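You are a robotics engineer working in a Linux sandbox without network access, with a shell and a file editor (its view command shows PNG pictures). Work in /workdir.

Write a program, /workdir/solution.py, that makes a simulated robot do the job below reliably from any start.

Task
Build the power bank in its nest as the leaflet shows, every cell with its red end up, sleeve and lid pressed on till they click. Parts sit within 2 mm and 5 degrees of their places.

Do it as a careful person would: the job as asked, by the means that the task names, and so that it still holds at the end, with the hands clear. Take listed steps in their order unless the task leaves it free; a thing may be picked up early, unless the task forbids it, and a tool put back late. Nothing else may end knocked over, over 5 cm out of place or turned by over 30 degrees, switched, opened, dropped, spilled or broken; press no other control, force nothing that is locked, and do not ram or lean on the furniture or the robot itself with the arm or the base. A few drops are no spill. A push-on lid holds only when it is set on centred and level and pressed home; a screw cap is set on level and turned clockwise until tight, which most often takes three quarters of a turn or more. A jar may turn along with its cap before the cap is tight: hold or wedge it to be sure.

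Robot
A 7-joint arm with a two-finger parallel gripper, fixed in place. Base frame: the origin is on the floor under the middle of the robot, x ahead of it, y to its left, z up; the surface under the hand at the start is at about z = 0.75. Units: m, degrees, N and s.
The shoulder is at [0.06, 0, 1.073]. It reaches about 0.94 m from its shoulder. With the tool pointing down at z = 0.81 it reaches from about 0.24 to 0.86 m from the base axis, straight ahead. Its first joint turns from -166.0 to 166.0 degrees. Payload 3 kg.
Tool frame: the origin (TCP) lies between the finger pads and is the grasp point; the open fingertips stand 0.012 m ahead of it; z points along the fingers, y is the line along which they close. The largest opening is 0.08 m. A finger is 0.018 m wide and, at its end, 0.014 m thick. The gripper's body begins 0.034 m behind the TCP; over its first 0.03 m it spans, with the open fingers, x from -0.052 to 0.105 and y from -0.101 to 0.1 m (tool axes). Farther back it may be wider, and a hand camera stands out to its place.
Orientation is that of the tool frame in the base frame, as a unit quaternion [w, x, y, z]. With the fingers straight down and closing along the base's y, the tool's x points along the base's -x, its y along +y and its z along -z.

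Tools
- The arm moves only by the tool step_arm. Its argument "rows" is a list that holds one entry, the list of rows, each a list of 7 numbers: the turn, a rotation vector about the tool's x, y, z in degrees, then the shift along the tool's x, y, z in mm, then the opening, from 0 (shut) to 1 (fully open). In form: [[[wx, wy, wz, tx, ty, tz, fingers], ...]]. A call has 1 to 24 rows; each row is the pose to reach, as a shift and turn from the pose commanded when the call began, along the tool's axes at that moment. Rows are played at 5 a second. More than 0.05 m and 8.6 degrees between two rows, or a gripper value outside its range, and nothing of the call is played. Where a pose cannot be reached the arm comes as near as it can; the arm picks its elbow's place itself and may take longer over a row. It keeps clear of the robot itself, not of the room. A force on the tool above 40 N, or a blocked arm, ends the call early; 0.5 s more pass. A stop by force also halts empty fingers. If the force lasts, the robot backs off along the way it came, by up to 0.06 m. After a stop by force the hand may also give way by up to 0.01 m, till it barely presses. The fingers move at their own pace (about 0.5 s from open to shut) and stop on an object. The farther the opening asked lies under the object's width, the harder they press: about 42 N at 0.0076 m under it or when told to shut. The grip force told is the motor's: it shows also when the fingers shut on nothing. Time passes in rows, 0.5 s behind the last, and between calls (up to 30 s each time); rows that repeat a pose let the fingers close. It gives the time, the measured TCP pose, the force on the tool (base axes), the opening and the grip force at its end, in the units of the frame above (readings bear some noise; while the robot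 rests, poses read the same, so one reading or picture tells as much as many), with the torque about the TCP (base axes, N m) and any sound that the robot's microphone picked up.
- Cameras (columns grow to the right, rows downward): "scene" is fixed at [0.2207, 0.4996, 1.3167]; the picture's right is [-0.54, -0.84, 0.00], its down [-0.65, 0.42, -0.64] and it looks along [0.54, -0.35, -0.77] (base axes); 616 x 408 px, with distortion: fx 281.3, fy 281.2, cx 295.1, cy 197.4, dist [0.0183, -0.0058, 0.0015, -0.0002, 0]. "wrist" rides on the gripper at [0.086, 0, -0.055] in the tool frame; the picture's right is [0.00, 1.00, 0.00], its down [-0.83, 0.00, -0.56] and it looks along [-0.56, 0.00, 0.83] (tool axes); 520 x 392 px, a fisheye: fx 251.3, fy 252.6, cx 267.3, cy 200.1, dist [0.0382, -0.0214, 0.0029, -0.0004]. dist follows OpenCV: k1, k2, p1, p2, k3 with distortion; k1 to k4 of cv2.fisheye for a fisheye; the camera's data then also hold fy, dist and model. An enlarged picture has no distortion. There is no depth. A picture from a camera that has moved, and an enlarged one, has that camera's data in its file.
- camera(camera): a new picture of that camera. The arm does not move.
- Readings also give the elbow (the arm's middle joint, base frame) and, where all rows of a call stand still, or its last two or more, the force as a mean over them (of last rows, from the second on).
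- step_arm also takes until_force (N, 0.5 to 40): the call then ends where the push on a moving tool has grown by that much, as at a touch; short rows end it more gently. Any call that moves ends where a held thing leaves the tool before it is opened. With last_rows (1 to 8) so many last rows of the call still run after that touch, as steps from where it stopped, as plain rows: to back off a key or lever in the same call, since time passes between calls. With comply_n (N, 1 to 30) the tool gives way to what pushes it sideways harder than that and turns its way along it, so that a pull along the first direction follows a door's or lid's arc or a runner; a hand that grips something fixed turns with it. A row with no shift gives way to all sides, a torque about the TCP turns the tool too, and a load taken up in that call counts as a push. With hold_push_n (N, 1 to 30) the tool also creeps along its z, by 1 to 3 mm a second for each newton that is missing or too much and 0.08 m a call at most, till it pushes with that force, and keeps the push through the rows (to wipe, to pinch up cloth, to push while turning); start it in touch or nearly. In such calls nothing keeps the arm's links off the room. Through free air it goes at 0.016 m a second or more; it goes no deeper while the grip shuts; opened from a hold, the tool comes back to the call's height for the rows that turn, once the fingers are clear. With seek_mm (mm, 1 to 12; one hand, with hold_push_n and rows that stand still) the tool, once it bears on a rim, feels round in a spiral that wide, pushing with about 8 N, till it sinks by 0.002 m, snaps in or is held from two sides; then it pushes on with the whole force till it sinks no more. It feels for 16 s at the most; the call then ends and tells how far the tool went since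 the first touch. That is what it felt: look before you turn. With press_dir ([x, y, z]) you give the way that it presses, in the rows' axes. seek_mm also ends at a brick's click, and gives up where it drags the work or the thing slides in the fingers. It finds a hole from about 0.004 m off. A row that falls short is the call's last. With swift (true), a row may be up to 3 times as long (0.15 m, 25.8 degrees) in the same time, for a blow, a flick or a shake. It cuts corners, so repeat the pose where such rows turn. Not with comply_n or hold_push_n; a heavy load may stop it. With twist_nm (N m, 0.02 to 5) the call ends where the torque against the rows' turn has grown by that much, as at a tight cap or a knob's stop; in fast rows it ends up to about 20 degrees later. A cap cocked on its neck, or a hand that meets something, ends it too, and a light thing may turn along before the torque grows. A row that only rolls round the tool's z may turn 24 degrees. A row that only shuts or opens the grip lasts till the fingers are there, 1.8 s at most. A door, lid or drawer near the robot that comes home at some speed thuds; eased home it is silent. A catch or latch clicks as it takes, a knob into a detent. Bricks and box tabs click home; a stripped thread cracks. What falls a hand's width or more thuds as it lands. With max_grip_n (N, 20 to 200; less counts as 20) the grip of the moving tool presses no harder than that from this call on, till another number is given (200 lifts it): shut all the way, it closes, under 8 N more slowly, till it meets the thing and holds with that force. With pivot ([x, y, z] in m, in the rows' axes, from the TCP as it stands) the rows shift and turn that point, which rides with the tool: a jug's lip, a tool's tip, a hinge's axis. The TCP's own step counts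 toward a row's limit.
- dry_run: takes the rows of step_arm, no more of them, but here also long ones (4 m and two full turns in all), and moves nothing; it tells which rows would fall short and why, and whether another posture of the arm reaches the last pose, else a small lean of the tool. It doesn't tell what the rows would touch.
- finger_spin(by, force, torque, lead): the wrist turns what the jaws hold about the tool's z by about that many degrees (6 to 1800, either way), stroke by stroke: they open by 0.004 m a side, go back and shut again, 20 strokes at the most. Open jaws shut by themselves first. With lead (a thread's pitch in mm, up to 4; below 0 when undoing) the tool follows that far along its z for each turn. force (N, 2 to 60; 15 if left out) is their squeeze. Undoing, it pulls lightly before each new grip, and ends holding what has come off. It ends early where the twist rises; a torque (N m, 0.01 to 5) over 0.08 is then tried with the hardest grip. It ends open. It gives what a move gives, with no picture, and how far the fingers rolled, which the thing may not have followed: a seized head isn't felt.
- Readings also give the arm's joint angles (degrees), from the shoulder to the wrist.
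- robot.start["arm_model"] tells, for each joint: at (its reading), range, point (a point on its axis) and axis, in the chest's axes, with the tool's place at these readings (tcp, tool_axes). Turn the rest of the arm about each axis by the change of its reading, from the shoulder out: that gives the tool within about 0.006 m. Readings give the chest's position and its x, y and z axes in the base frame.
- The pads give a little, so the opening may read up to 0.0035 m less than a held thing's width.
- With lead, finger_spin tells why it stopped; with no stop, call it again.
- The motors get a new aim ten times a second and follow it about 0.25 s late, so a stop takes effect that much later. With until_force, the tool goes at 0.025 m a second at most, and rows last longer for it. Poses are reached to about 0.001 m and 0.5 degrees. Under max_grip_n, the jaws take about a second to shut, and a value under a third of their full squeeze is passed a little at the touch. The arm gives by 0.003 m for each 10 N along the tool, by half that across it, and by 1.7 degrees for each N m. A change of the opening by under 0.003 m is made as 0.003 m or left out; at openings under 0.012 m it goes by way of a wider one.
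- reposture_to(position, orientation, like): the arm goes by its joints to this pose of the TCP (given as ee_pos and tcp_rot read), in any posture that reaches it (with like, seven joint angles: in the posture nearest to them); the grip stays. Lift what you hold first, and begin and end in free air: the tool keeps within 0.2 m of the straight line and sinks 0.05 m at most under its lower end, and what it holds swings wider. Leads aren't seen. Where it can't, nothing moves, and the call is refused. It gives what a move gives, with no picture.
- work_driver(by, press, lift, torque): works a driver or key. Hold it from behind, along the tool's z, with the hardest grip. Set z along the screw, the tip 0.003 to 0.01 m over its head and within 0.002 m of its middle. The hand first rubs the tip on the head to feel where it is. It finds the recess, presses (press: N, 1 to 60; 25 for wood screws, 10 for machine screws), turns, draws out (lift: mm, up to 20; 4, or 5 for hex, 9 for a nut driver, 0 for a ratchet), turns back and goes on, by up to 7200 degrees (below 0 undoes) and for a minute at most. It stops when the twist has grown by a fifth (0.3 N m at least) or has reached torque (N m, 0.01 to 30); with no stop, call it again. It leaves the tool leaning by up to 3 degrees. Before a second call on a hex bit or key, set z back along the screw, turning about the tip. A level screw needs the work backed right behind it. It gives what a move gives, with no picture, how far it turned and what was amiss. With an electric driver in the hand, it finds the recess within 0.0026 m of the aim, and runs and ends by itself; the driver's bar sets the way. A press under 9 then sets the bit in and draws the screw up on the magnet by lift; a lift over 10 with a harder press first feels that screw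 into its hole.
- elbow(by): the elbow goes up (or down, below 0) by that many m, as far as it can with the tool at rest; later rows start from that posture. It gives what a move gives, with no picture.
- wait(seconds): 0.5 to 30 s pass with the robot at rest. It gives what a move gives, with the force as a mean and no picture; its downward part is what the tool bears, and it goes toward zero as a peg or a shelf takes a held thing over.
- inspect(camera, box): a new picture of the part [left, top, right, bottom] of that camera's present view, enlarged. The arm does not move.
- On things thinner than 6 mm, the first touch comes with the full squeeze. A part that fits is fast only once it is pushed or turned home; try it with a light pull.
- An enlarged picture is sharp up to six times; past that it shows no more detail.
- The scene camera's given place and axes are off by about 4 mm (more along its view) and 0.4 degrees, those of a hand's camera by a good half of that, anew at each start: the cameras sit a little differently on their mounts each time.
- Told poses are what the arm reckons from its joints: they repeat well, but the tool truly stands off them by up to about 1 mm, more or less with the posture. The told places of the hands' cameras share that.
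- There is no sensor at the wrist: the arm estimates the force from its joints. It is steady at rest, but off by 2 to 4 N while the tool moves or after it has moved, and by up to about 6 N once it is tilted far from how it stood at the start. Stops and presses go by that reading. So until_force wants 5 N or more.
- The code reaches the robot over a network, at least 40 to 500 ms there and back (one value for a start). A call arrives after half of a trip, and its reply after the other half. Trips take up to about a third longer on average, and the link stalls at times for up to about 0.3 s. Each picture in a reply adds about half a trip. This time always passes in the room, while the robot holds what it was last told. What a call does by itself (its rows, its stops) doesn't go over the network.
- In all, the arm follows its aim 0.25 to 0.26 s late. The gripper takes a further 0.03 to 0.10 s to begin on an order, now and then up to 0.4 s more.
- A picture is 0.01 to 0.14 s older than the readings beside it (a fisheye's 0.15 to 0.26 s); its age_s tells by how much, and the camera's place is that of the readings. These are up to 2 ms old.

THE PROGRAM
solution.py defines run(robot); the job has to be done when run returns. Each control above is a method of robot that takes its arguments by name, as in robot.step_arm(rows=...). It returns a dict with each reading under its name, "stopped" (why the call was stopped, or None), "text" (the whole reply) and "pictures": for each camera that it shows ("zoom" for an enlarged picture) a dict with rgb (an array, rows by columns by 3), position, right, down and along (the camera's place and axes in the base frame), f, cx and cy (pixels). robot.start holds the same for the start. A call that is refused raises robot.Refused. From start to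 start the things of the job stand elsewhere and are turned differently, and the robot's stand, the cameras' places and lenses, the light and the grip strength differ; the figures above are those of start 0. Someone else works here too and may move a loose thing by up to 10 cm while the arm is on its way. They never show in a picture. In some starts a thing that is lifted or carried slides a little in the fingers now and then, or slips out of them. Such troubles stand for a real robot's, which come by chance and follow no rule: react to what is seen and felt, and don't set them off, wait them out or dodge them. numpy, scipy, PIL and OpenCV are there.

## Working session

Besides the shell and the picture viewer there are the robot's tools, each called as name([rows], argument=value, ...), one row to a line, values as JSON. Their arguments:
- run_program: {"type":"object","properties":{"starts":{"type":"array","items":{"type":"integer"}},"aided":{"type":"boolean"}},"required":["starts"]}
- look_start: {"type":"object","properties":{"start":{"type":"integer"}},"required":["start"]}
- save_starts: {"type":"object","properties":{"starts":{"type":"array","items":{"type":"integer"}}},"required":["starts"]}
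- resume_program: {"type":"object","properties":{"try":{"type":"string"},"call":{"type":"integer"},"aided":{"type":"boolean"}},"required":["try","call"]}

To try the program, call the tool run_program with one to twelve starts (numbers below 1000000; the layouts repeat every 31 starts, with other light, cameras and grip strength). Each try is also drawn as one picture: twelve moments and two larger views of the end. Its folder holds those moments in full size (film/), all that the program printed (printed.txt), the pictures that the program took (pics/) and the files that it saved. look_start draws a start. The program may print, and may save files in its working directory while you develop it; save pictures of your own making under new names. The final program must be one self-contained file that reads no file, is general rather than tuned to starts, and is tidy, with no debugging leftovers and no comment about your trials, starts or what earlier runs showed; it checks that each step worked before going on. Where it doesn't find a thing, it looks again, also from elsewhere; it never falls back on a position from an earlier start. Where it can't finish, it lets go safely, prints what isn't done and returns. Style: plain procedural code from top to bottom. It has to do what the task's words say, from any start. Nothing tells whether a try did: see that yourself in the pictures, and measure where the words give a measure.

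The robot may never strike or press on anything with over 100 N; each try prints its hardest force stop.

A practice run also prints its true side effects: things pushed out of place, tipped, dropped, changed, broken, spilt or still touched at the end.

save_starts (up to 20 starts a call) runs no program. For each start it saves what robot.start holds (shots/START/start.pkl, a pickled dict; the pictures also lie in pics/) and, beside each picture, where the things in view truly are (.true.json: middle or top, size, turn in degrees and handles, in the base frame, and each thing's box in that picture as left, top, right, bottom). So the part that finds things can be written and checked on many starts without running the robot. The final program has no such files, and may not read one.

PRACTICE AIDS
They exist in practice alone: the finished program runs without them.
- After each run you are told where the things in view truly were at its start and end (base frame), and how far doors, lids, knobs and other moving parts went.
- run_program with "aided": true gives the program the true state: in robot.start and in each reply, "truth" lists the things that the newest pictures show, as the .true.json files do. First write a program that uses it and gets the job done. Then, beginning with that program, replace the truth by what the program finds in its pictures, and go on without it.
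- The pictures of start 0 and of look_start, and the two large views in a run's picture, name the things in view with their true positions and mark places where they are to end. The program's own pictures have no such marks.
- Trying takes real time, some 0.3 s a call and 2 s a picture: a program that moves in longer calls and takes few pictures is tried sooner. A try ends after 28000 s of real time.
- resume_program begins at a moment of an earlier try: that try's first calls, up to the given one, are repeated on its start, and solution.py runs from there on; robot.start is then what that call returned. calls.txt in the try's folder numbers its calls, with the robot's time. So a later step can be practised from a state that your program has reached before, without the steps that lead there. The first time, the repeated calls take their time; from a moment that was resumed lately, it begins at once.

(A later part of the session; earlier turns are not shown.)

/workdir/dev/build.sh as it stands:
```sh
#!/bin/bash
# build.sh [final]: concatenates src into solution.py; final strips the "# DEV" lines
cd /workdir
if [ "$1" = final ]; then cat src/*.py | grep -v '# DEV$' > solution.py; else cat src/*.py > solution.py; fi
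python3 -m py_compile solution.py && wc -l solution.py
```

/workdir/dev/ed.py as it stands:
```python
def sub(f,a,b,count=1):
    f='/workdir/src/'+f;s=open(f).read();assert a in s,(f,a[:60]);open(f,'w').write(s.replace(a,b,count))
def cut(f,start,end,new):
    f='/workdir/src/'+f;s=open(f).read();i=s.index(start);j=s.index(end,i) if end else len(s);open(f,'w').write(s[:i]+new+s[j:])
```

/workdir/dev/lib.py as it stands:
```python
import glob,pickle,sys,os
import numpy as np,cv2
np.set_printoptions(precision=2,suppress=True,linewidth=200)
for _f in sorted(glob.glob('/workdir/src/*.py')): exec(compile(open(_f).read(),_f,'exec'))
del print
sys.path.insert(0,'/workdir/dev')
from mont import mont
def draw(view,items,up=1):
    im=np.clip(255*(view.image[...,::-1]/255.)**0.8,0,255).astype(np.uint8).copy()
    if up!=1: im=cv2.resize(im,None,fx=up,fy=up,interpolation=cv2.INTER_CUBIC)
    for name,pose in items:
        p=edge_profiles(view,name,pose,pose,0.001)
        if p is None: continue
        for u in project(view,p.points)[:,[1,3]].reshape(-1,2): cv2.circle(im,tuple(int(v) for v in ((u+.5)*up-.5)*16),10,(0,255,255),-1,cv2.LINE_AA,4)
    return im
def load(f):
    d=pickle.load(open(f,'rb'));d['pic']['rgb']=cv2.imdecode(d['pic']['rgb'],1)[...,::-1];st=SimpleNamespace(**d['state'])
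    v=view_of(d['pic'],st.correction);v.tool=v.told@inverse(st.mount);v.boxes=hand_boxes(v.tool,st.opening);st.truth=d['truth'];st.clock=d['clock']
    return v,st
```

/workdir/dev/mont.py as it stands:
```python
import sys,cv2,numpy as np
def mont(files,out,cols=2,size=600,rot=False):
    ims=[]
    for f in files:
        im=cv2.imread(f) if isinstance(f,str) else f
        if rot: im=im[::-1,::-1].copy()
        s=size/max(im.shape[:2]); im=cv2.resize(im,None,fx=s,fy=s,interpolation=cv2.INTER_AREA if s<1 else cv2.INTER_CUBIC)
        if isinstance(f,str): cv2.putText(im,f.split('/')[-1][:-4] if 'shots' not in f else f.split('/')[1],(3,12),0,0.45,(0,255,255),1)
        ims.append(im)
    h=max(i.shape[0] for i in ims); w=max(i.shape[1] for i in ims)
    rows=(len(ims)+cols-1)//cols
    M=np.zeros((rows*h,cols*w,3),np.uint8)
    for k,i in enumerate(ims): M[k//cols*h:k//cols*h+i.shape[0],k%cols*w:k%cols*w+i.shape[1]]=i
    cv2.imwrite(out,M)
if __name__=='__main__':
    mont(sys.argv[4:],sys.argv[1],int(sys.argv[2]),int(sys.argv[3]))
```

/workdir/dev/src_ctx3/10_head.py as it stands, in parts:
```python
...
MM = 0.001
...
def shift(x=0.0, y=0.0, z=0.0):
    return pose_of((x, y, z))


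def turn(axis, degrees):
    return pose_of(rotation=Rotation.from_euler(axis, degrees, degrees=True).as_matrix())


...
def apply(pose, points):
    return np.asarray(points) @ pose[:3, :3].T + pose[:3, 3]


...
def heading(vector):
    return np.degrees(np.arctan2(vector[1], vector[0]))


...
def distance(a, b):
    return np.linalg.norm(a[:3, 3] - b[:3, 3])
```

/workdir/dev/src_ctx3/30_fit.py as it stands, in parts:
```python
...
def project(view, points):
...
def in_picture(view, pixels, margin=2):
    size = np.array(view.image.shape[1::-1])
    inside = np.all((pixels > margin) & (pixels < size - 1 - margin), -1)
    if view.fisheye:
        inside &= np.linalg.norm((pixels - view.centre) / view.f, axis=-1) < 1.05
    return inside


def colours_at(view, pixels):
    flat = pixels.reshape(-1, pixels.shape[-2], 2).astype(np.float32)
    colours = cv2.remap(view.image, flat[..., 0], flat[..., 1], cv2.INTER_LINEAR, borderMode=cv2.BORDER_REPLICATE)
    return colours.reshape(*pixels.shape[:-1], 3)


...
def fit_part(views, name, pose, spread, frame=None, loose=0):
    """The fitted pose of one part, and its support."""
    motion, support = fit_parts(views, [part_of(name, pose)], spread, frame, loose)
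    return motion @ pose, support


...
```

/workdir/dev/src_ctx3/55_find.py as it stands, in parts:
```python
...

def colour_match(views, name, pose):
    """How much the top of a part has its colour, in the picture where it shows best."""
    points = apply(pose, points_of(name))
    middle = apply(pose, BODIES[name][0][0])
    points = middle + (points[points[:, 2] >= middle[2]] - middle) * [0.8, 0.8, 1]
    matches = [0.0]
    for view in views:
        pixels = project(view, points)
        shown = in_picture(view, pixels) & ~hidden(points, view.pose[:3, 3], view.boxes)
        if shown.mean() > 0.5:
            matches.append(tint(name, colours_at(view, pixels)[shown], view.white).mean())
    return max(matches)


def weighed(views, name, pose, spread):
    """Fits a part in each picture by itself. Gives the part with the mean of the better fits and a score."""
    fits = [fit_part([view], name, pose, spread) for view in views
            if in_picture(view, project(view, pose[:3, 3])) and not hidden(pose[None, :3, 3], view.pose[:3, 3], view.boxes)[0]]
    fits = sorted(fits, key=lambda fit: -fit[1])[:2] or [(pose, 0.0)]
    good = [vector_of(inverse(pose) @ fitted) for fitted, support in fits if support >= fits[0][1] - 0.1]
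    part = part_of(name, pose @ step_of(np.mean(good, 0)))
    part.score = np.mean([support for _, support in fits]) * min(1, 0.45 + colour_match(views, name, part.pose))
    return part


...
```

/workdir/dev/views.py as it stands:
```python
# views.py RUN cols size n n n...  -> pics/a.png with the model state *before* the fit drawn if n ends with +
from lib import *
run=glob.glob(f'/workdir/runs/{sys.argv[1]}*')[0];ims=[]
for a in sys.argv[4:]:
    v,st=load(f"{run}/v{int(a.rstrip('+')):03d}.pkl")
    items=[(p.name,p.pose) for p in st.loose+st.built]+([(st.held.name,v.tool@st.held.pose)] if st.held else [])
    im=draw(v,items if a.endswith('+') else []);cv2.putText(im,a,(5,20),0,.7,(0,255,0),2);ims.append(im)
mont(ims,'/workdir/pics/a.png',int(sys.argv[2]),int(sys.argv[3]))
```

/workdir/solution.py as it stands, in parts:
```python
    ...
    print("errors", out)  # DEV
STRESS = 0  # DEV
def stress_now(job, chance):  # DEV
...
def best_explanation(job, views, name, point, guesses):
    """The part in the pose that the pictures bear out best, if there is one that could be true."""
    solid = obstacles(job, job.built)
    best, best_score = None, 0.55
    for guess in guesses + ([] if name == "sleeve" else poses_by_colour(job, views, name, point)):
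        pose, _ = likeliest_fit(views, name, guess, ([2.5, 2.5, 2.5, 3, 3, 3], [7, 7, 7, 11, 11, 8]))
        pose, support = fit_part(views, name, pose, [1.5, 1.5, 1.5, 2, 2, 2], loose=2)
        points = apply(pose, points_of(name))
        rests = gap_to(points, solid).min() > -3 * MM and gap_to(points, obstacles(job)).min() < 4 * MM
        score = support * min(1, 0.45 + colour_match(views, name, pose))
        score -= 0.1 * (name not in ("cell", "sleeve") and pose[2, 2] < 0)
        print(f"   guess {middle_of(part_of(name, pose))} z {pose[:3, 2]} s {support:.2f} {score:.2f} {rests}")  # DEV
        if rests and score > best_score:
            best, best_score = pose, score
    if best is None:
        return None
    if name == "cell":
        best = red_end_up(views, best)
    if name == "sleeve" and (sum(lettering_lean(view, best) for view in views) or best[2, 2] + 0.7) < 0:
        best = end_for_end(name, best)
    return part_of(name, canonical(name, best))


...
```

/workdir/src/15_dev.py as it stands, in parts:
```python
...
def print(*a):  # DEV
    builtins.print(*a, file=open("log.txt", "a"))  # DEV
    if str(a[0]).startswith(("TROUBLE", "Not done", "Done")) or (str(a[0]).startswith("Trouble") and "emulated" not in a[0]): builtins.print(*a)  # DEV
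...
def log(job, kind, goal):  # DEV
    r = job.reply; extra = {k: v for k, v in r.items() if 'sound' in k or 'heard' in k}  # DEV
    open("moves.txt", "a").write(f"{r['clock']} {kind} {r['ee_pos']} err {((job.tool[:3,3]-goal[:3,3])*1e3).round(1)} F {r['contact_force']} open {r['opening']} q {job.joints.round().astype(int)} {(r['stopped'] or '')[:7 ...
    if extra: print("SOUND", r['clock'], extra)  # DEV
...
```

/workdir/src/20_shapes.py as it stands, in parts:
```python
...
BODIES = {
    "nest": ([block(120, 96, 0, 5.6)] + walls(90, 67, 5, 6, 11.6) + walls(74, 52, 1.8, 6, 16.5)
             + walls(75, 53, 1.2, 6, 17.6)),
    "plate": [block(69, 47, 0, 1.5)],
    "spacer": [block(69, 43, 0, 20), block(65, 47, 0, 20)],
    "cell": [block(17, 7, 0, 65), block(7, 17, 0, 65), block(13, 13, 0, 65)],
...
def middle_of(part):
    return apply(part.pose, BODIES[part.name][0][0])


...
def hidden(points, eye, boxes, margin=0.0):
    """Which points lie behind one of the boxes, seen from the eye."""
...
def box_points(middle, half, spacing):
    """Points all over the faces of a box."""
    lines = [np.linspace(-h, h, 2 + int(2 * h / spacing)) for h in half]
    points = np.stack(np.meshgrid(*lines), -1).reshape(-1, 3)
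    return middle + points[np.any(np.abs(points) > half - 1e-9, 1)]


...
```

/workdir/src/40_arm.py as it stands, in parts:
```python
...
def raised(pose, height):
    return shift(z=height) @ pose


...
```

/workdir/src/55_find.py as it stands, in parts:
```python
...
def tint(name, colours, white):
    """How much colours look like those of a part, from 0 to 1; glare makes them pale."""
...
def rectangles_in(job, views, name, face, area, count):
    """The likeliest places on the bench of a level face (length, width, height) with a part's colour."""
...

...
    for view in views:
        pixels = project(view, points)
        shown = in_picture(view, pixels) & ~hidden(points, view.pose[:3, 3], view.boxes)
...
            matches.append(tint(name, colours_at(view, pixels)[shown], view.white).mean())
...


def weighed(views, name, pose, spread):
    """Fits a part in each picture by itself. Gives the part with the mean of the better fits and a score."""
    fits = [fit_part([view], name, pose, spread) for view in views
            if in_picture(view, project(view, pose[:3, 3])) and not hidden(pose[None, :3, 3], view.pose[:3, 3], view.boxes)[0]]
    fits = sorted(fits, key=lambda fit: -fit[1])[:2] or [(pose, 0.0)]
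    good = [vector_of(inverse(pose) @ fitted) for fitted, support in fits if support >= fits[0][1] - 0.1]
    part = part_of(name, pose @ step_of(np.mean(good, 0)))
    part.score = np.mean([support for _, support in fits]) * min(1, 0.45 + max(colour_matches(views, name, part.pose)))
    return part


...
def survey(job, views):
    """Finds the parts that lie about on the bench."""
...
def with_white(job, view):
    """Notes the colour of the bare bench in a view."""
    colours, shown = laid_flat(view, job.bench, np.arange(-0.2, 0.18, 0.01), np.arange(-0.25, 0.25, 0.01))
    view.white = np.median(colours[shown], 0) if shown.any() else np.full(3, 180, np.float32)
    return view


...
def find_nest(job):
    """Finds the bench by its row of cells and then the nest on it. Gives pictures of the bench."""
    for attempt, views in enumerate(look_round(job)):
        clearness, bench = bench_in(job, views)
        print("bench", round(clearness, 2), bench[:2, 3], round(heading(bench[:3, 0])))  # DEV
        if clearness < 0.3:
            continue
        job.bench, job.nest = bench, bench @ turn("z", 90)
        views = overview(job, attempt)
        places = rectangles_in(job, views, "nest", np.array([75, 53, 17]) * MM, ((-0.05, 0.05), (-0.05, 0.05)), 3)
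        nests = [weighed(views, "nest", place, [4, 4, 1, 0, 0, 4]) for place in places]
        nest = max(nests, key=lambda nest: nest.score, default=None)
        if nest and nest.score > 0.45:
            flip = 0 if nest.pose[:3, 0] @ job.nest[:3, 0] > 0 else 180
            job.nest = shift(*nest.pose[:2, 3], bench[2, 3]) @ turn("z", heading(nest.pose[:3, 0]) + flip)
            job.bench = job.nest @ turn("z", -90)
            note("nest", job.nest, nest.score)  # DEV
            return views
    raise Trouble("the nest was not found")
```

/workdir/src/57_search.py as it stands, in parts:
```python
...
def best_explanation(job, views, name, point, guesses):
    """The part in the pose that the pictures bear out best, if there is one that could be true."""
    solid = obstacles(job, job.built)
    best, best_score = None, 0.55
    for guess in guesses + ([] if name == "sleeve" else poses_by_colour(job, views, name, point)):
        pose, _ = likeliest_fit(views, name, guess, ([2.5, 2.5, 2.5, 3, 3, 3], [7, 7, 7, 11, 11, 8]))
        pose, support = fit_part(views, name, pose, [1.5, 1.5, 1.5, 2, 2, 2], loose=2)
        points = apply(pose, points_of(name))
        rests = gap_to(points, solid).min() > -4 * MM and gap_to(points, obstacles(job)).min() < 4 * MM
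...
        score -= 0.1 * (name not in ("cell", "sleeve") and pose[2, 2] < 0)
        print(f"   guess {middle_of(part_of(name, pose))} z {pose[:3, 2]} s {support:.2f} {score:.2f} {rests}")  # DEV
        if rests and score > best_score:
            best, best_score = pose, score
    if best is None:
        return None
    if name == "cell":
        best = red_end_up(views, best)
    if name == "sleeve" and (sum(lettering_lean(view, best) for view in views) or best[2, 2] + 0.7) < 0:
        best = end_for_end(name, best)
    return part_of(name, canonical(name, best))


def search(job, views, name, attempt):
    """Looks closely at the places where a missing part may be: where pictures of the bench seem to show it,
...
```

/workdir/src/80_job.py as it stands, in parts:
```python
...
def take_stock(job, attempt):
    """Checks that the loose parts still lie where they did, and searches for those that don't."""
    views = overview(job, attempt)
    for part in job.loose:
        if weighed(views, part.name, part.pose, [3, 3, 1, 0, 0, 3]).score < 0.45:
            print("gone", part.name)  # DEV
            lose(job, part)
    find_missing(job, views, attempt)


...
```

```bash
cd /workdir/dev && python3 - <<'EOF'
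from ed import *
f='55_find.py'
cut(f,'def colour_match(views, name, pose):','def weighed','''def colour_matches(views, name, pose):
    """For each picture that shows a part, how much of the part has its colour just inside its outline."""
    middle, half = BODIES[name][0]
    points = box_points(np.zeros(3), half, 8 * MM)
    points = apply(pose, middle + 0.86 * points[np.sum(np.abs(points) > half - 1e-9, 1) > 1])
    matches = []
    for view in views:
        pixels = project(view, points)
        shown = in_picture(view, pixels) & ~hidden(points, view.pose[:3, 3], view.boxes)
        if shown.mean() > 0.25:
            matches.append(tint(name, colours_at(view, pixels)[shown], view.white).mean())
    return matches or [0.0]


''')
sub(f,'0.45 + colour_match(views, name, part.pose))','0.45 + max(colour_matches(views, name, part.pose)))')
sub('57_search.py','''        score = support * min(1, 0.45 + colour_match(views, name, pose))
''','''        score = support * (1 if name == "sleeve" else min(1, 0.2 + 1.4 * np.mean(colour_matches(views, name, pose))))
''')
EOF
cat > t19.py <<'EOF'
from lib import *
import lib,re
lib.compare=lambda j:None
for run in ('010_start65','010_start69','010_start87','010_start90'):
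    R=f'/workdir/runs/{run}';L=open(R+'/log.txt').read();out=''
    for name in ('plate','spacer','cell','cap','board','lid'):
        m=re.search(r'view (\d+) t=\S+\n  fit '+name+' ',L);n=int(m.group(1))
        v,st=load(f'{R}/v{n:03d}.pkl');st2=load(f'{R}/v{n+1:03d}.pkl')[1];job=SimpleNamespace(bench=st.bench)
        pose=st2.held.origin if st2.held else min((p for p in st2.loose if p.name==name),key=lambda p:distance(p.pose,v.tool)).pose
        out+=f' {name} {colour_matches([with_white(job,v)],name,pose)[0]:.2f}'
    m=re.findall(r'view (\d+) t=\S+\n  fit arm error.*\n  fit seated sleeve',L)
    for n in m[-1:]:
        v,st=load(f'{R}/v{int(n):03d}.pkl');out+=f' nolid {colour_matches([with_white(st,v)],"lid",raised(st.nest,.0855))[0]:.2f}'
    print(run,out)
    vs=[load(f'{R}/v00{n}.pkl') for n in (1,2,3)];job=load(f'{R}/v004.pkl')[1];old=job.loose
    survey(job,[with_white(job,v) for v,_ in vs])
    print('   max diff',max(min(np.linalg.norm(middle_of(o)-middle_of(p)) for o in old if o.name==p.name) for p in job.loose))
EOF
python3 t19.py 2>&1 | sed 's/np.float64//g' | cut -c1-260
```

```text
Traceback (most recent call last):
  File "/workdir/dev/t19.py", line 9, in <module>
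    pose=st2.held.origin if st2.held else min((p for p in st2.loose if p.name==name),key=lambda p:distance(p.pose,v.tool)).pose
                                          ~~~^^^^^^^^^^^^^^^^^^^^^^^^^^^^^^^^^^^^^^^^^^^^^^^^^^^^^^^^^^^^^^^^^^^^^^^^^^^^^
ValueError: min() iterable argument is empty
```

```bash
cd /workdir/dev && python3 - <<'EOF'
s=open('t19.py').read()
s=s.replace("pose=st2.held.origin if st2.held else min((p for p in st2.loose if p.name==name),key=lambda p:distance(p.pose,v.tool)).pose","pose=fit_part([v],name,min((p for p in st.loose if p.name==name),key=lambda p:distance(p.pose,v.tool)).pose,[10,10,.5,0,0,8])[0]")
open('t19.py','w').write(s)
EOF
python3 t19.py 2>&1 | sed 's/np.float64//g' | cut -c1-260
```

```text
010_start65  plate 1.00 spacer 0.99 cell 0.80 cap 0.98 board 0.68 lid 1.00 nolid 0.00
survey [('cell', (0.93)), ('cell', (0.93)), ('cell', (0.9)), ('cell', (0.88)), ('cell', (0.88)), ('plate', (0.83)), ('cell', (0.81)), ('board', (0.8)), ('lid', (0.76)), ('sleeve', (0.68)), ('cap', (0.61)), ('spacer', (0.46))]
   max diff 0.0025404164867736303
010_start69  plate 1.00 spacer 0.97 cell 0.83 cap 0.98 board 0.85 lid 1.00 nolid 0.00
survey [('cell', (0.87)), ('plate', (0.86)), ('cell', (0.84)), ('cell', (0.84)), ('cell', (0.8)), ('board', (0.78)), ('cell', (0.77)), ('cell', (0.76)), ('lid', (0.68)), ('sleeve', (0.64)), ('cap', (0.6)), ('spacer', (0.53))]
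   max diff 0.004612183485347622
010_start87  plate 1.00 spacer 0.98 cell 0.79 cap 1.00 board 0.88 lid 1.00 nolid 0.04
survey [('cell', (0.93)), ('plate', (0.92)), ('cell', (0.92)), ('cell', (0.91)), ('cell', (0.89)), ('cell', (0.88)), ('cell', (0.85)), ('lid', (0.75)), ('board', (0.72)), ('sleeve', (0.64)), ('cap', (0.59)), ('spacer', (0.5))]
   max diff 0.00012665659705331865
010_start90  plate 1.00 spacer 0.77 cell 0.82 cap 0.98 board 0.83 lid 1.00 nolid 0.04
survey [('plate', (0.99)), ('cell', (0.96)), ('cell', (0.95)), ('cell', (0.91)), ('lid', (0.9)), ('cell', (0.89)), ('cell', (0.86)), ('sleeve', (0.86)), ('board', (0.85)), ('cell', (0.78)), ('cap', (0.72)), ('spacer', (0.67))]
   max diff 0.003701509800625264
```

```bash
cd /workdir && sed -i 's/\[3, 3, 1, 0, 0, 3\]).score < 0.45/[3, 3, 1, 0, 0, 3]).score < 0.4/' src/80_job.py && dev/build.sh && sed -i 's/^STRESS = 0/STRESS = 1/' solution.py
```

```text
2047 solution.py
```

run_program(starts=[94,96,98,100,103,118,121,123], aided=true)

```text
start 94: the program ran to its end; ended at 527 s after 301 calls; force stops 0; side effects: none; picture: runs/011_start94/film.png
truly, at the start (base frame, m): contact plate middle [0.69, 0.45, 0.762], turned -90.0 degrees; cell spacer middle [0.841, 0.19, 0.76], turned 8.0 degrees; battery cell middle [0.575, 0.496, 0.763], turned -90.0 degrees; battery cell middle [0.575, 0.461, 0.763], turned -90.0 degrees; battery cell middle [0.575, 0.427, 0.763], turned -90.0 degrees; battery cell middle [0.575, 0.394, 0.763], turned -90.0 degrees; battery cell middle [0.575, 0.359, 0.763], turned -90.0 degrees; battery cell middle [0.575, 0.326, 0.763], turned -90.0 degrees; contact cap middle [0.714, 0.123, 0.756], turned -93.0 degrees; socket board middle [0.813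, 0.396, 0.758], turned 168.0 degrees; metal sleeve middle [0.599, 0.201, 0.776], turned 45.0 degrees; power bank lid middle [0.658, 0.025, 0.755], turned -83.0 degrees; power bank foot middle [0.715, 0.285, 0.762], turned -90.0 degrees
truly, at the end (base frame, m): contact plate middle [0.69, 0.45, 0.762], turned -90.0 degrees; cell spacer middle [0.841, 0.19, 0.76], turned 8.0 degrees; battery cell middle [0.575, 0.496, 0.763], turned -90.0 degrees; battery cell middle [0.575, 0.461, 0.763], turned -90.0 degrees; battery cell middle [0.575, 0.427, 0.763], turned -90.0 degrees; battery cell middle [0.575, 0.394, 0.763], turned -90.0 degrees; battery cell middle [0.575, 0.359, 0.763], turned -90.0 degrees; battery cell middle [0.575, 0.326, 0.763], turned -90.0 degrees; contact cap middle [0.714, 0.123, 0.756], turned -93.0 degrees; socket board middle [0.813, 0.396, 0.758], turned 168.0 degrees; metal sleeve middle [0.599, 0.201, 0.776], turned 45.0 degrees; power bank lid middle [0.658, 0.025, 0.755], turned -83.0 degrees
Trouble: the nest was not found.
Trouble: the nest was not found.
Trouble: the nest was not found.
Trouble: the nest was not found.
Trouble: the nest was not found.
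Trouble: the nest was not found.
Trouble: the nest was not found.
Not done: plate, spacer, cell, cell, cell, cell, cell, cell, cap, board, sleeve, lid.

start 96: the program ran to its end; ended at 701 s after 371 calls; force stops 0; side effects: none; picture: runs/011_start96/film.png
truly, at the start (base frame, m): contact plate middle [0.636, 0.501, 0.762], turned -88.0 degrees; cell spacer middle [0.752, 0.522, 0.76], turned 95.0 degrees; battery cell middle [0.525, 0.546, 0.763], turned -90.0 degrees; battery cell middle [0.525, 0.511, 0.763], turned -90.0 degrees; battery cell middle [0.525, 0.477, 0.763], turned -90.0 degrees; battery cell middle [0.525, 0.444, 0.763], turned -90.0 degrees; battery cell middle [0.525, 0.409, 0.763], turned -90.0 degrees; battery cell middle [0.525, 0.376, 0.763], turned -90.0 degrees; contact cap middle [0.79, 0.205, 0.756], turned -1.0 degrees; socket board middle [0.619, 0.24, 0.758], turned -126.0 degrees; metal sleeve middle [0.649, 0.142, 0.776], turned 33.0 degrees; power bank lid middle [0.527, 0.157, 0.755], turned -133.0 degrees; power bank foot middle [0.665, 0.335, 0.762], turned -90.0 degrees; charger box middle [0.51, -0.093, 0.786], turned -87.0 degrees; charger box middle [0.572, -0.093, 0.786], turned -83.0 degrees
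truly, at the end (base frame, m): contact plate middle [0.636, 0.501, 0.762], turned -88.0 degrees; cell spacer middle [0.752, 0.522, 0.76], turned 95.0 degrees; battery cell middle [0.525, 0.546, 0.763], turned -90.0 degrees; battery cell middle [0.525, 0.511, 0.763], turned -90.0 degrees; battery cell middle [0.525, 0.477, 0.763], turned -90.0 degrees; battery cell middle [0.525, 0.444, 0.763], turned -90.0 degrees; battery cell middle [0.525, 0.409, 0.763], turned -90.0 degrees; battery cell middle [0.525, 0.376, 0.763], turned -90.0 degrees; contact cap middle [0.79, 0.205, 0.756], turned -1.0 degrees; socket board middle [0.619, 0.24, 0.758], turned -126.0 degrees; metal sleeve middle [0.649, 0.142, 0.776], turned 33.0 degrees; power bank lid middle [0.527, 0.157, 0.755], turned -133.0 degrees
Trouble: the nest was not found.
Trouble: the nest was not found.
Trouble: the nest was not found.
Trouble: the nest was not found.
Trouble: the nest was not found.
Trouble: the nest was not found.
Trouble: the nest was not found.
Not done: plate, spacer, cell, cell, cell, cell, cell, cell, cap, board, sleeve, lid.

start 98: the program ran to its end; ended at 811 s after 441 calls; force stops 0; side effects: none; picture: runs/011_start98/film.png
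truly, at the start (base frame, m): contact plate middle [0.74, 0.4, 0.762], turned -90.0 degrees; cell spacer middle [0.598, 0.536, 0.76], turned 14.0 degrees; battery cell middle [0.625, 0.445, 0.763], turned -90.0 degrees; battery cell middle [0.625, 0.411, 0.763], turned -90.0 degrees; battery cell middle [0.625, 0.377, 0.763], turned -90.0 degrees; battery cell middle [0.625, 0.343, 0.763], turned -90.0 degrees; battery cell middle [0.625, 0.309, 0.763], turned -90.0 degrees; battery cell middle [0.625, 0.275, 0.763], turned -90.0 degrees; contact cap middle [0.885, 0.325, 0.756], turned 99.0 degrees; socket board middle [0.593, 0.215, 0.758], turned 38.0 degrees; metal sleeve middle [0.701, 0.024, 0.776], turned -22.0 degrees; power bank lid middle [0.884, 0.223, 0.755], turned 149.0 degrees
truly, at the end (base frame, m): contact plate middle [0.74, 0.4, 0.762], turned -90.0 degrees; cell spacer middle [0.598, 0.536, 0.76], turned 14.0 degrees; battery cell middle [0.625, 0.445, 0.763], turned -90.0 degrees; battery cell middle [0.625, 0.411, 0.763], turned -90.0 degrees; battery cell middle [0.625, 0.377, 0.763], turned -90.0 degrees; battery cell middle [0.625, 0.343, 0.763], turned -90.0 degrees; battery cell middle [0.625, 0.309, 0.763], turned -90.0 degrees; battery cell middle [0.625, 0.275, 0.763], turned -90.0 degrees; contact cap middle [0.885, 0.325, 0.756], turned 99.0 degrees; socket board middle [0.593, 0.215, 0.758], turned 38.0 degrees; metal sleeve middle [0.701, 0.024, 0.776], turned -22.0 degrees; power bank lid middle [0.884, 0.223, 0.755], turned 149.0 degrees
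Trouble: the nest was not found.
Trouble: the nest was not found.
Trouble: the nest was not found.
Trouble: the nest was not found.
Trouble: the nest was not found.
Trouble: the nest was not found.
Trouble: the nest was not found.
Not done: plate, spacer, cell, cell, cell, cell, cell, cell, cap, board, sleeve, lid.

start 100: the program ran to its end; ended at 784 s after 441 calls; force stops 0; side effects: none; picture: runs/011_start100/film.png
truly, at the start (base frame, m): contact plate middle [0.099, 0.665, 0.762], turned -45.0 degrees; cell spacer middle [0.118, 0.754, 0.76], turned 136.0 degrees; battery cell middle [-0.014, 0.615, 0.763], turned -45.0 degrees; battery cell middle [0.01, 0.591, 0.763], turned -45.0 degrees; battery cell middle [0.034, 0.567, 0.763], turned -45.0 degrees; battery cell middle [0.058, 0.543, 0.763], turned -45.0 degrees; battery cell middle [0.082, 0.519, 0.763], turned -45.0 degrees; battery cell middle [0.106, 0.495, 0.763], turned -45.0 degrees; contact cap middle [0.401, 0.517, 0.756], turned 75.0 degrees; socket board middle [0.346, 0.638, 0.758], turned -76.0 degrees; metal sleeve middle [0.223, 0.389, 0.776], turned -41.0 degrees; power bank lid middle [0.393, 0.357, 0.755], turned -122.0 degrees
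truly, at the end (base frame, m): contact plate middle [0.099, 0.665, 0.762], turned -45.0 degrees; cell spacer middle [0.118, 0.754, 0.76], turned 136.0 degrees; battery cell middle [-0.014, 0.615, 0.763], turned -45.0 degrees; battery cell middle [0.01, 0.591, 0.763], turned -45.0 degrees; battery cell middle [0.034, 0.567, 0.763], turned -45.0 degrees; battery cell middle [0.058, 0.543, 0.763], turned -45.0 degrees; battery cell middle [0.082, 0.519, 0.763], turned -45.0 degrees; battery cell middle [0.106, 0.495, 0.763], turned -45.0 degrees; contact cap middle [0.401, 0.517, 0.756], turned 75.0 degrees; socket board middle [0.346, 0.638, 0.758], turned -76.0 degrees; metal sleeve middle [0.223, 0.389, 0.776], turned -41.0 degrees; power bank lid middle [0.393, 0.357, 0.755], turned -122.0 degrees; power bank foot middle [0.233, 0.566, 0.762], turned -45.0 degrees; leaflet middle [0.432, 0.784, 0.883], turned -45.0 degrees
Trouble: the nest was not found.
Trouble: the nest was not found.
Trouble: the nest was not found.
Trouble: the nest was not found.
Trouble: the nest was not found.
Trouble: the nest was not found.
Trouble: the nest was not found.
Not done: plate, spacer, cell, cell, cell, cell, cell, cell, cap, board, sleeve, lid.

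start 103: the program ran to its end; ended at 389 s after 233 calls; force stops 0; side effects: none; picture: runs/011_start103/film.png
truly, at the start (base frame, m): contact plate middle [0.64, 0.5, 0.762], turned -90.0 degrees; cell spacer middle [0.701, 0.597, 0.76], turned -45.0 degrees; battery cell middle [0.525, 0.545, 0.763], turned -90.0 degrees; battery cell middle [0.525, 0.511, 0.763], turned -90.0 degrees; battery cell middle [0.525, 0.477, 0.763], turned -90.0 degrees; battery cell middle [0.525, 0.443, 0.763], turned -90.0 degrees; battery cell middle [0.525, 0.409, 0.763], turned -90.0 degrees; battery cell middle [0.525, 0.375, 0.763], turned -90.0 degrees; contact cap middle [0.662, 0.2, 0.756], turned -74.0 degrees; socket board middle [0.75, 0.426, 0.758], turned 37.0 degrees; metal sleeve middle [0.557, 0.204, 0.776], turned -108.0 degrees; power bank lid middle [0.553, 0.111, 0.755], turned -179.0 degrees
truly, at the end (base frame, m): contact plate middle [0.64, 0.5, 0.762], turned -90.0 degrees; cell spacer middle [0.701, 0.597, 0.76], turned -45.0 degrees; battery cell middle [0.525, 0.545, 0.763], turned -90.0 degrees; battery cell middle [0.525, 0.511, 0.763], turned -90.0 degrees; battery cell middle [0.525, 0.477, 0.763], turned -90.0 degrees; battery cell middle [0.525, 0.443, 0.763], turned -90.0 degrees; battery cell middle [0.525, 0.409, 0.763], turned -90.0 degrees; battery cell middle [0.525, 0.375, 0.763], turned -90.0 degrees; contact cap middle [0.662, 0.2, 0.756], turned -74.0 degrees; socket board middle [0.75, 0.426, 0.758], turned 37.0 degrees; metal sleeve middle [0.557, 0.204, 0.776], turned -108.0 degrees; power bank lid middle [0.553, 0.111, 0.755], turned -179.0 degrees
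Trouble: the nest was not found.
Trouble: the nest was not found.
Trouble: the nest was not found.
Trouble: the nest was not found.
Trouble: the nest was not found.
Trouble: the nest was not found.
Trouble: the nest was not found.
Not done: plate, spacer, cell, cell, cell, cell, cell, cell, cap, board, sleeve, lid.

start 118: the program ran to its end; ended at 634 s after 371 calls; force stops 0; side effects: none; picture: runs/011_start118/film.png
truly, at the start (base frame, m): contact plate middle [0.665, 0.24, 0.762], turned -45.0 degrees; cell spacer middle [0.899, 0.091, 0.76], turned 119.0 degrees; battery cell middle [0.551, 0.191, 0.763], turned -45.0 degrees; battery cell middle [0.576, 0.167, 0.763], turned -45.0 degrees; battery cell middle [0.6, 0.143, 0.763], turned -45.0 degrees; battery cell middle [0.623, 0.119, 0.763], turned -45.0 degrees; battery cell middle [0.648, 0.095, 0.763], turned -45.0 degrees; battery cell middle [0.672, 0.071, 0.763], turned -45.0 degrees; contact cap middle [0.88, -0.05, 0.756], turned -90.0 degrees; socket board middle [0.73, 0.282, 0.758], turned 148.0 degrees; metal sleeve middle [0.761, 0.014, 0.776], turned 131.0 degrees; power bank lid middle [0.798, -0.112, 0.755], turned 89.0 degrees; phone back middle [0.455, 0.464, 0.786], turned -45.0 degrees; scrap tray middle [0.402, 0.616, 0.76], turned -45.0 degrees; leaflet middle [0.656, 0.679, 0.883], turned -45.0 degrees
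truly, at the end (base frame, m): contact plate middle [0.665, 0.24, 0.762], turned -45.0 degrees; cell spacer middle [0.899, 0.091, 0.76], turned 119.0 degrees; battery cell middle [0.551, 0.191, 0.763], turned -45.0 degrees; battery cell middle [0.576, 0.167, 0.763], turned -45.0 degrees; battery cell middle [0.6, 0.143, 0.763], turned -45.0 degrees; battery cell middle [0.623, 0.119, 0.763], turned -45.0 degrees; battery cell middle [0.648, 0.095, 0.763], turned -45.0 degrees; battery cell middle [0.672, 0.071, 0.763], turned -45.0 degrees; contact cap middle [0.88, -0.05, 0.756], turned -90.0 degrees; socket board middle [0.73, 0.282, 0.758], turned 148.0 degrees; metal sleeve middle [0.761, 0.014, 0.776], turned 131.0 degrees; power bank lid middle [0.798, -0.112, 0.755], turned 89.0 degrees
Trouble: the nest was not found.
Trouble: the nest was not found.
Trouble: the nest was not found.
Trouble: the nest was not found.
Trouble: the nest was not found.
Trouble: the nest was not found.
Trouble: the nest was not found.
Not done: plate, spacer, cell, cell, cell, cell, cell, cell, cap, board, sleeve, lid.

start 121: the program ran to its end; ended at 665 s after 371 calls; force stops 0; side effects: none; picture: runs/011_start121/film.png
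truly, at the start (base frame, m): contact plate middle [0.69, 0.4, 0.762], turned -90.0 degrees; cell spacer middle [0.757, 0.499, 0.76], turned -2.0 degrees; battery cell middle [0.575, 0.445, 0.763], turned -90.0 degrees; battery cell middle [0.575, 0.411, 0.763], turned -90.0 degrees; battery cell middle [0.575, 0.377, 0.763], turned -90.0 degrees; battery cell middle [0.575, 0.343, 0.763], turned -90.0 degrees; battery cell middle [0.575, 0.309, 0.763], turned -90.0 degrees; battery cell middle [0.575, 0.275, 0.763], turned -90.0 degrees; contact cap middle [0.661, 0.036, 0.756], turned -150.0 degrees; socket board middle [0.536, 0.207, 0.758], turned -52.0 degrees; metal sleeve middle [0.785, 0.136, 0.786], turned 177.0 degrees; power bank lid middle [0.551, 0.113, 0.755], turned -61.0 degrees
truly, at the end (base frame, m): contact plate middle [0.69, 0.4, 0.762], turned -90.0 degrees; cell spacer middle [0.757, 0.499, 0.76], turned -2.0 degrees; battery cell middle [0.575, 0.445, 0.763], turned -90.0 degrees; battery cell middle [0.575, 0.411, 0.763], turned -90.0 degrees; battery cell middle [0.575, 0.377, 0.763], turned -90.0 degrees; battery cell middle [0.575, 0.343, 0.763], turned -90.0 degrees; battery cell middle [0.575, 0.309, 0.763], turned -90.0 degrees; battery cell middle [0.575, 0.275, 0.763], turned -90.0 degrees; contact cap middle [0.661, 0.036, 0.756], turned -150.0 degrees; socket board middle [0.536, 0.207, 0.758], turned -52.0 degrees; metal sleeve middle [0.785, 0.136, 0.786], turned 177.0 degrees; power bank lid middle [0.551, 0.113, 0.755], turned -61.0 degrees
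Trouble: the nest was not found.
Trouble: the nest was not found.
Trouble: the nest was not found.
Trouble: the nest was not found.
Trouble: the nest was not found.
Trouble: the nest was not found.
Trouble: the nest was not found.
Not done: plate, spacer, cell, cell, cell, cell, cell, cell, cap, board, sleeve, lid.

start 123: the program ran to its end; ended at 692 s after 371 calls; force stops 0; side effects: none; picture: runs/011_start123/film.png
truly, at the start (base frame, m): contact plate middle [0.69, 0.45, 0.762], turned -90.0 degrees; cell spacer middle [0.828, 0.415, 0.76], turned 24.0 degrees; battery cell middle [0.575, 0.495, 0.763], turned -90.0 degrees; battery cell middle [0.575, 0.461, 0.763], turned -90.0 degrees; battery cell middle [0.575, 0.427, 0.763], turned -90.0 degrees; battery cell middle [0.575, 0.393, 0.763], turned -90.0 degrees; battery cell middle [0.575, 0.359, 0.763], turned -90.0 degrees; battery cell middle [0.575, 0.325, 0.763], turned -90.0 degrees; contact cap middle [0.83, 0.183, 0.756], turned 162.0 degrees; socket board middle [0.769, 0.089, 0.758], turned 48.0 degrees; metal sleeve middle [0.662, 0.164, 0.776], turned 175.0 degrees; power bank lid middle [0.571, 0.012, 0.755], turned 143.0 degrees
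truly, at the end (base frame, m): contact plate middle [0.69, 0.45, 0.762], turned -90.0 degrees; cell spacer middle [0.828, 0.415, 0.76], turned 24.0 degrees; battery cell middle [0.575, 0.495, 0.763], turned -90.0 degrees; battery cell middle [0.575, 0.461, 0.763], turned -90.0 degrees; battery cell middle [0.575, 0.427, 0.763], turned -90.0 degrees; battery cell middle [0.575, 0.393, 0.763], turned -90.0 degrees; battery cell middle [0.575, 0.359, 0.763], turned -90.0 degrees; battery cell middle [0.575, 0.325, 0.763], turned -90.0 degrees; contact cap middle [0.83, 0.183, 0.756], turned 162.0 degrees; socket board middle [0.769, 0.089, 0.758], turned 48.0 degrees; metal sleeve middle [0.662, 0.164, 0.776], turned 175.0 degrees; power bank lid middle [0.571, 0.012, 0.755], turned 143.0 degrees
Trouble: the nest was not found.
Trouble: the nest was not found.
Trouble: the nest was not found.
Trouble: the nest was not found.
Trouble: the nest was not found.
Trouble: the nest was not found.
Trouble: the nest was not found.
Not done: plate, spacer, cell, cell, cell, cell, cell, cell, cap, board, sleeve, lid.
```

```bash
cd /workdir/dev && cat > t20.py <<'EOF'
from lib import *
import lib
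lib.compare=lambda j:None
for R in sorted(glob.glob('/workdir/runs/011*')):
    vs=[load(f'{R}/v00{n}.pkl') for n in (1,2,3)];job=vs[0][1];views=[with_white(job,v) for v,_ in vs]
    places=rectangles_in(job,views,"nest",np.array([75,53,17])*MM,((-.05,.05),(-.05,.05)),3)
    ns=[weighed(views,'nest',p,[4,4,1,0,0,4]) for p in places]
    print(R[-8:],[(round(float(n.score),2),round(float(max(colour_matches(views,'nest',n.pose))),2),n.pose[:2,3].round(3).tolist()) for n in ns])
EOF
python3 t20.py; python3 - <<'EOF'
from ed import *
f='55_find.py'
sub(f,'''    middle, half = BODIES[name][0]
    points = box_points(np.zeros(3), half, 8 * MM)''','''    if name == "nest":
        return [1.0]
    middle, half = BODIES[name][0]
    points = box_points(np.zeros(3), half, 8 * MM)''')
EOF
python3 t20.py
```

```text
start100 [(0.3, 0.0, [0.235, 0.564]), (0.21, 0.16, [0.217, 0.593]), (0.19, 0.22, [0.236, 0.54])]
start103 [(0.31, 0.0, [0.666, 0.337]), (0.19, 0.23, [0.65, 0.358]), (0.21, 0.15, [0.674, 0.304])]
start118 [(0.2, 0.01, [0.8, 0.14]), (0.19, 0.22, [0.778, 0.134]), (0.17, 0.18, [0.826, 0.122])]
start121 [(0.3, 0.0, [0.717, 0.233]), (0.24, 0.15, [0.703, 0.204]), (0.24, 0.15, [0.724, 0.264])]
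start123 [(0.32, 0.01, [0.714, 0.286]), (0.23, 0.16, [0.701, 0.316]), (0.25, 0.16, [0.702, 0.256])]
_start94 [(0.31, 0.0, [0.716, 0.283]), (0.23, 0.2, [0.699, 0.269]), (0.21, 0.23, [0.699, 0.308])]
_start96 [(0.34, 0.0, [0.666, 0.334]), (0.26, 0.23, [0.674, 0.303]), (0.21, 0.16, [0.675, 0.366])]
_start98 [(0.34, 0.0, [0.765, 0.235]), (0.18, 0.23, [0.747, 0.216]), (0.24, 0.16, [0.753, 0.265])]
start100 [(0.67, 1.0, [0.235, 0.564]), (0.34, 1.0, [0.217, 0.593]), (0.29, 1.0, [0.236, 0.54])]
start103 [(0.68, 1.0, [0.666, 0.337]), (0.28, 1.0, [0.65, 0.358]), (0.35, 1.0, [0.674, 0.304])]
start118 [(0.44, 1.0, [0.8, 0.14]), (0.28, 1.0, [0.778, 0.134]), (0.27, 1.0, [0.826, 0.122])]
start121 [(0.68, 1.0, [0.717, 0.233]), (0.41, 1.0, [0.703, 0.204]), (0.41, 1.0, [0.724, 0.264])]
start123 [(0.7, 1.0, [0.714, 0.286]), (0.37, 1.0, [0.701, 0.316]), (0.41, 1.0, [0.702, 0.256])]
_start94 [(0.68, 1.0, [0.716, 0.283]), (0.36, 1.0, [0.699, 0.269]), (0.31, 1.0, [0.699, 0.308])]
_start96 [(0.74, 1.0, [0.666, 0.334]), (0.38, 1.0, [0.674, 0.303]), (0.35, 1.0, [0.675, 0.366])]
_start98 [(0.75, 1.0, [0.765, 0.235]), (0.26, 1.0, [0.747, 0.216]), (0.4, 1.0, [0.753, 0.265])]
```

```bash
cd /workdir/dev && python3 - <<'EOF'
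from ed import *
f='55_find.py'
sub(f,'''        nest = max(nests, key=lambda nest: nest.score, default=None)
        if nest and nest.score > 0.45:''','''        nest = max(nests, key=lambda nest: nest.score - distance(nest.pose, bench) / 0.2, default=None)
        if nest and nest.score > 0.3:''')
EOF
python3 views.py 011_start118 3 520 1 2 3; cat > t21.py <<'EOF'
from lib import *
import lib
for R in sorted(glob.glob('/workdir/runs/011*')):
    vs=[load(f'{R}/v00{n}.pkl') for n in (1,2,3)];job=vs[0][1];views=[with_white(job,v) for v,_ in vs]
    job.seen=[t for _,s in vs for t in s.truth]
    places=rectangles_in(job,views,"nest",np.array([75,53,17])*MM,((-.05,.05),(-.05,.05)),3)
    n=max((weighed(views,'nest',p,[4,4,1,0,0,4]) for p in places),key=lambda n:n.score-distance(n.pose,job.bench)/.2)
    flip=0 if n.pose[:3,0]@job.nest[:3,0]>0 else 180
    job.nest=shift(*n.pose[:2,3],.75)@turn('z',heading(n.pose[:3,0])+flip);job.bench=job.nest@turn('z',-90)
    print(R[-8:]);survey(job,views)
EOF
python3 t21.py | sed 's/np.float64//g;s/[()]//g' | cut -c1-230
```

```text
start100
survey ['plate', 0.96, 'cell', 0.93, 'cell', 0.92, 'cell', 0.92, 'cell', 0.91, 'cell', 0.9, 'lid', 0.9, 'cell', 0.88, 'board', 0.83, 'sleeve', 0.72, 'cap', 0.65, 'spacer', 0.58]
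errors  pla 1/0 cel 2/-0 cel 2/-1 cel 2/-0 cel 3/-0 cel 2/-0 lid 3/0 cel 2/-0 boa 2/-1 sle 3/-1 cap 1/0 spa 0/-2
start103
survey ['plate', 0.97, 'cell', 0.95, 'cell', 0.93, 'cell', 0.9, 'cell', 0.89, 'cell', 0.83, 'cell', 0.81, 'lid', 0.76, 'board', 0.75, 'cap', 0.67, 'sleeve', 0.64, 'spacer', 0.52]
errors  pla 2/0 cel 3/-0 cel 4/-0 cel 2/-0 cel 1/-0 cel 2/0 cel 8/-0 lid 0/0 boa 2/1 cap 1/0 sle 2/90 spa 5/1
start118
survey ['lid', 0.94, 'cell', 0.94, 'cell', 0.91, 'board', 0.89, 'cell', 0.88, 'cell', 0.85, 'plate', 0.8, 'cell', 0.78, 'cell', 0.77, 'sleeve', 0.69, 'spacer', 0.63, 'cap', 0.62]
errors  lid 4/-0 cel 4/-0 cel 5/-0 boa 4/-0 cel 3/-0 cel 4/-0 pla 3/0 cel 5/0 cel 4/-1 sle 3/90 spa 2/-1 cap 0/0
start121
survey ['plate', 0.98, 'cell', 0.92, 'cell', 0.91, 'cell', 0.89, 'cell', 0.89, 'cell', 0.88, 'lid', 0.83, 'cell', 0.82, 'board', 0.71, 'sleeve', 0.67, 'cap', 0.58, 'spacer', 0.5]
errors  pla 1/-0 cel 1/-0 cel 1/-1 cel 2/-1 cel 2/-0 cel 2/-0 lid 3/0 cel 1/-0 boa 2/-0 sle 3/-90 cap 3/0 spa 1/-3
start123
survey ['plate', 0.96, 'cell', 0.95, 'cell', 0.92, 'cell', 0.91, 'board', 0.9, 'cap', 0.89, 'cell', 0.86, 'cell', 0.84, 'sleeve', 0.82, 'cell', 0.81, 'lid', 0.74, 'spacer', 0.53]
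errors  pla 2/0 cel 2/-0 cel 3/-0 cel 2/-0 boa 1/-0 cap 2/-0 cel 2/-0 cel 2/-0 sle 2/-0 cel 9/-1 lid 4/-0 spa 1/1
_start94
survey ['plate', 1.0, 'cell', 0.93, 'cell', 0.92, 'cell', 0.92, 'cell', 0.92, 'lid', 0.89, 'cell', 0.85, 'cell', 0.83, 'sleeve', 0.81, 'board', 0.81, 'cap', 0.66, 'spacer', 0.5]
errors  pla 2/0 cel 2/-0 cel 2/-0 cel 2/-0 cel 3/-0 lid 2/-0 cel 2/-0 cel 3/0 sle 2/180 boa 1/1 cap 1/1 spa 2/0
_start96
survey ['cell', 0.93, 'cell', 0.92, 'cell', 0.92, 'plate', 0.92, 'cell', 0.9, 'cell', 0.89, 'lid', 0.86, 'cell', 0.85, 'board', 0.78, 'sleeve', 0.76, 'cap', 0.73, 'spacer', 0.53]
errors  cel 2/-0 cel 1/-0 cel 4/-1 pla 2/-0 cel 5/-1 cel 2/-0 lid 2/-0 cel 2/-0 boa 2/-0 sle 5/90 cap 4/0 spa 2/-1
_start98
survey ['plate', 0.97, 'cell', 0.95, 'cell', 0.93, 'cell', 0.92, 'cell', 0.91, 'cell', 0.91, 'cell', 0.89, 'lid', 0.88, 'cap', 0.88, 'board', 0.8, 'sleeve', 0.74, 'spacer', 0.73]
errors  pla 2/-0 cel 3/-0 cel 3/-0 cel 2/-0 cel 2/-0 cel 3/-0 cel 2/-0 lid 2/-1 cap 1/-0 boa 1/-0 sle 1/181 spa 3/-0
```

View /workdir/pics/a.png

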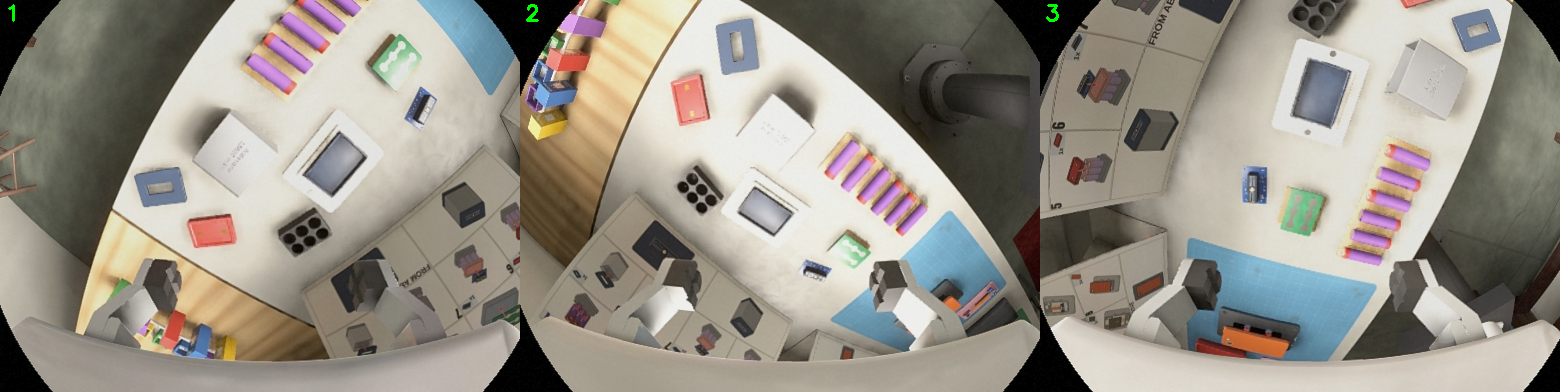

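```bash
cd /workdir && dev/build.sh && sed -i 's/^STRESS = 0/STRESS = 1/' solution.py
```

```text
2049 solution.py
```

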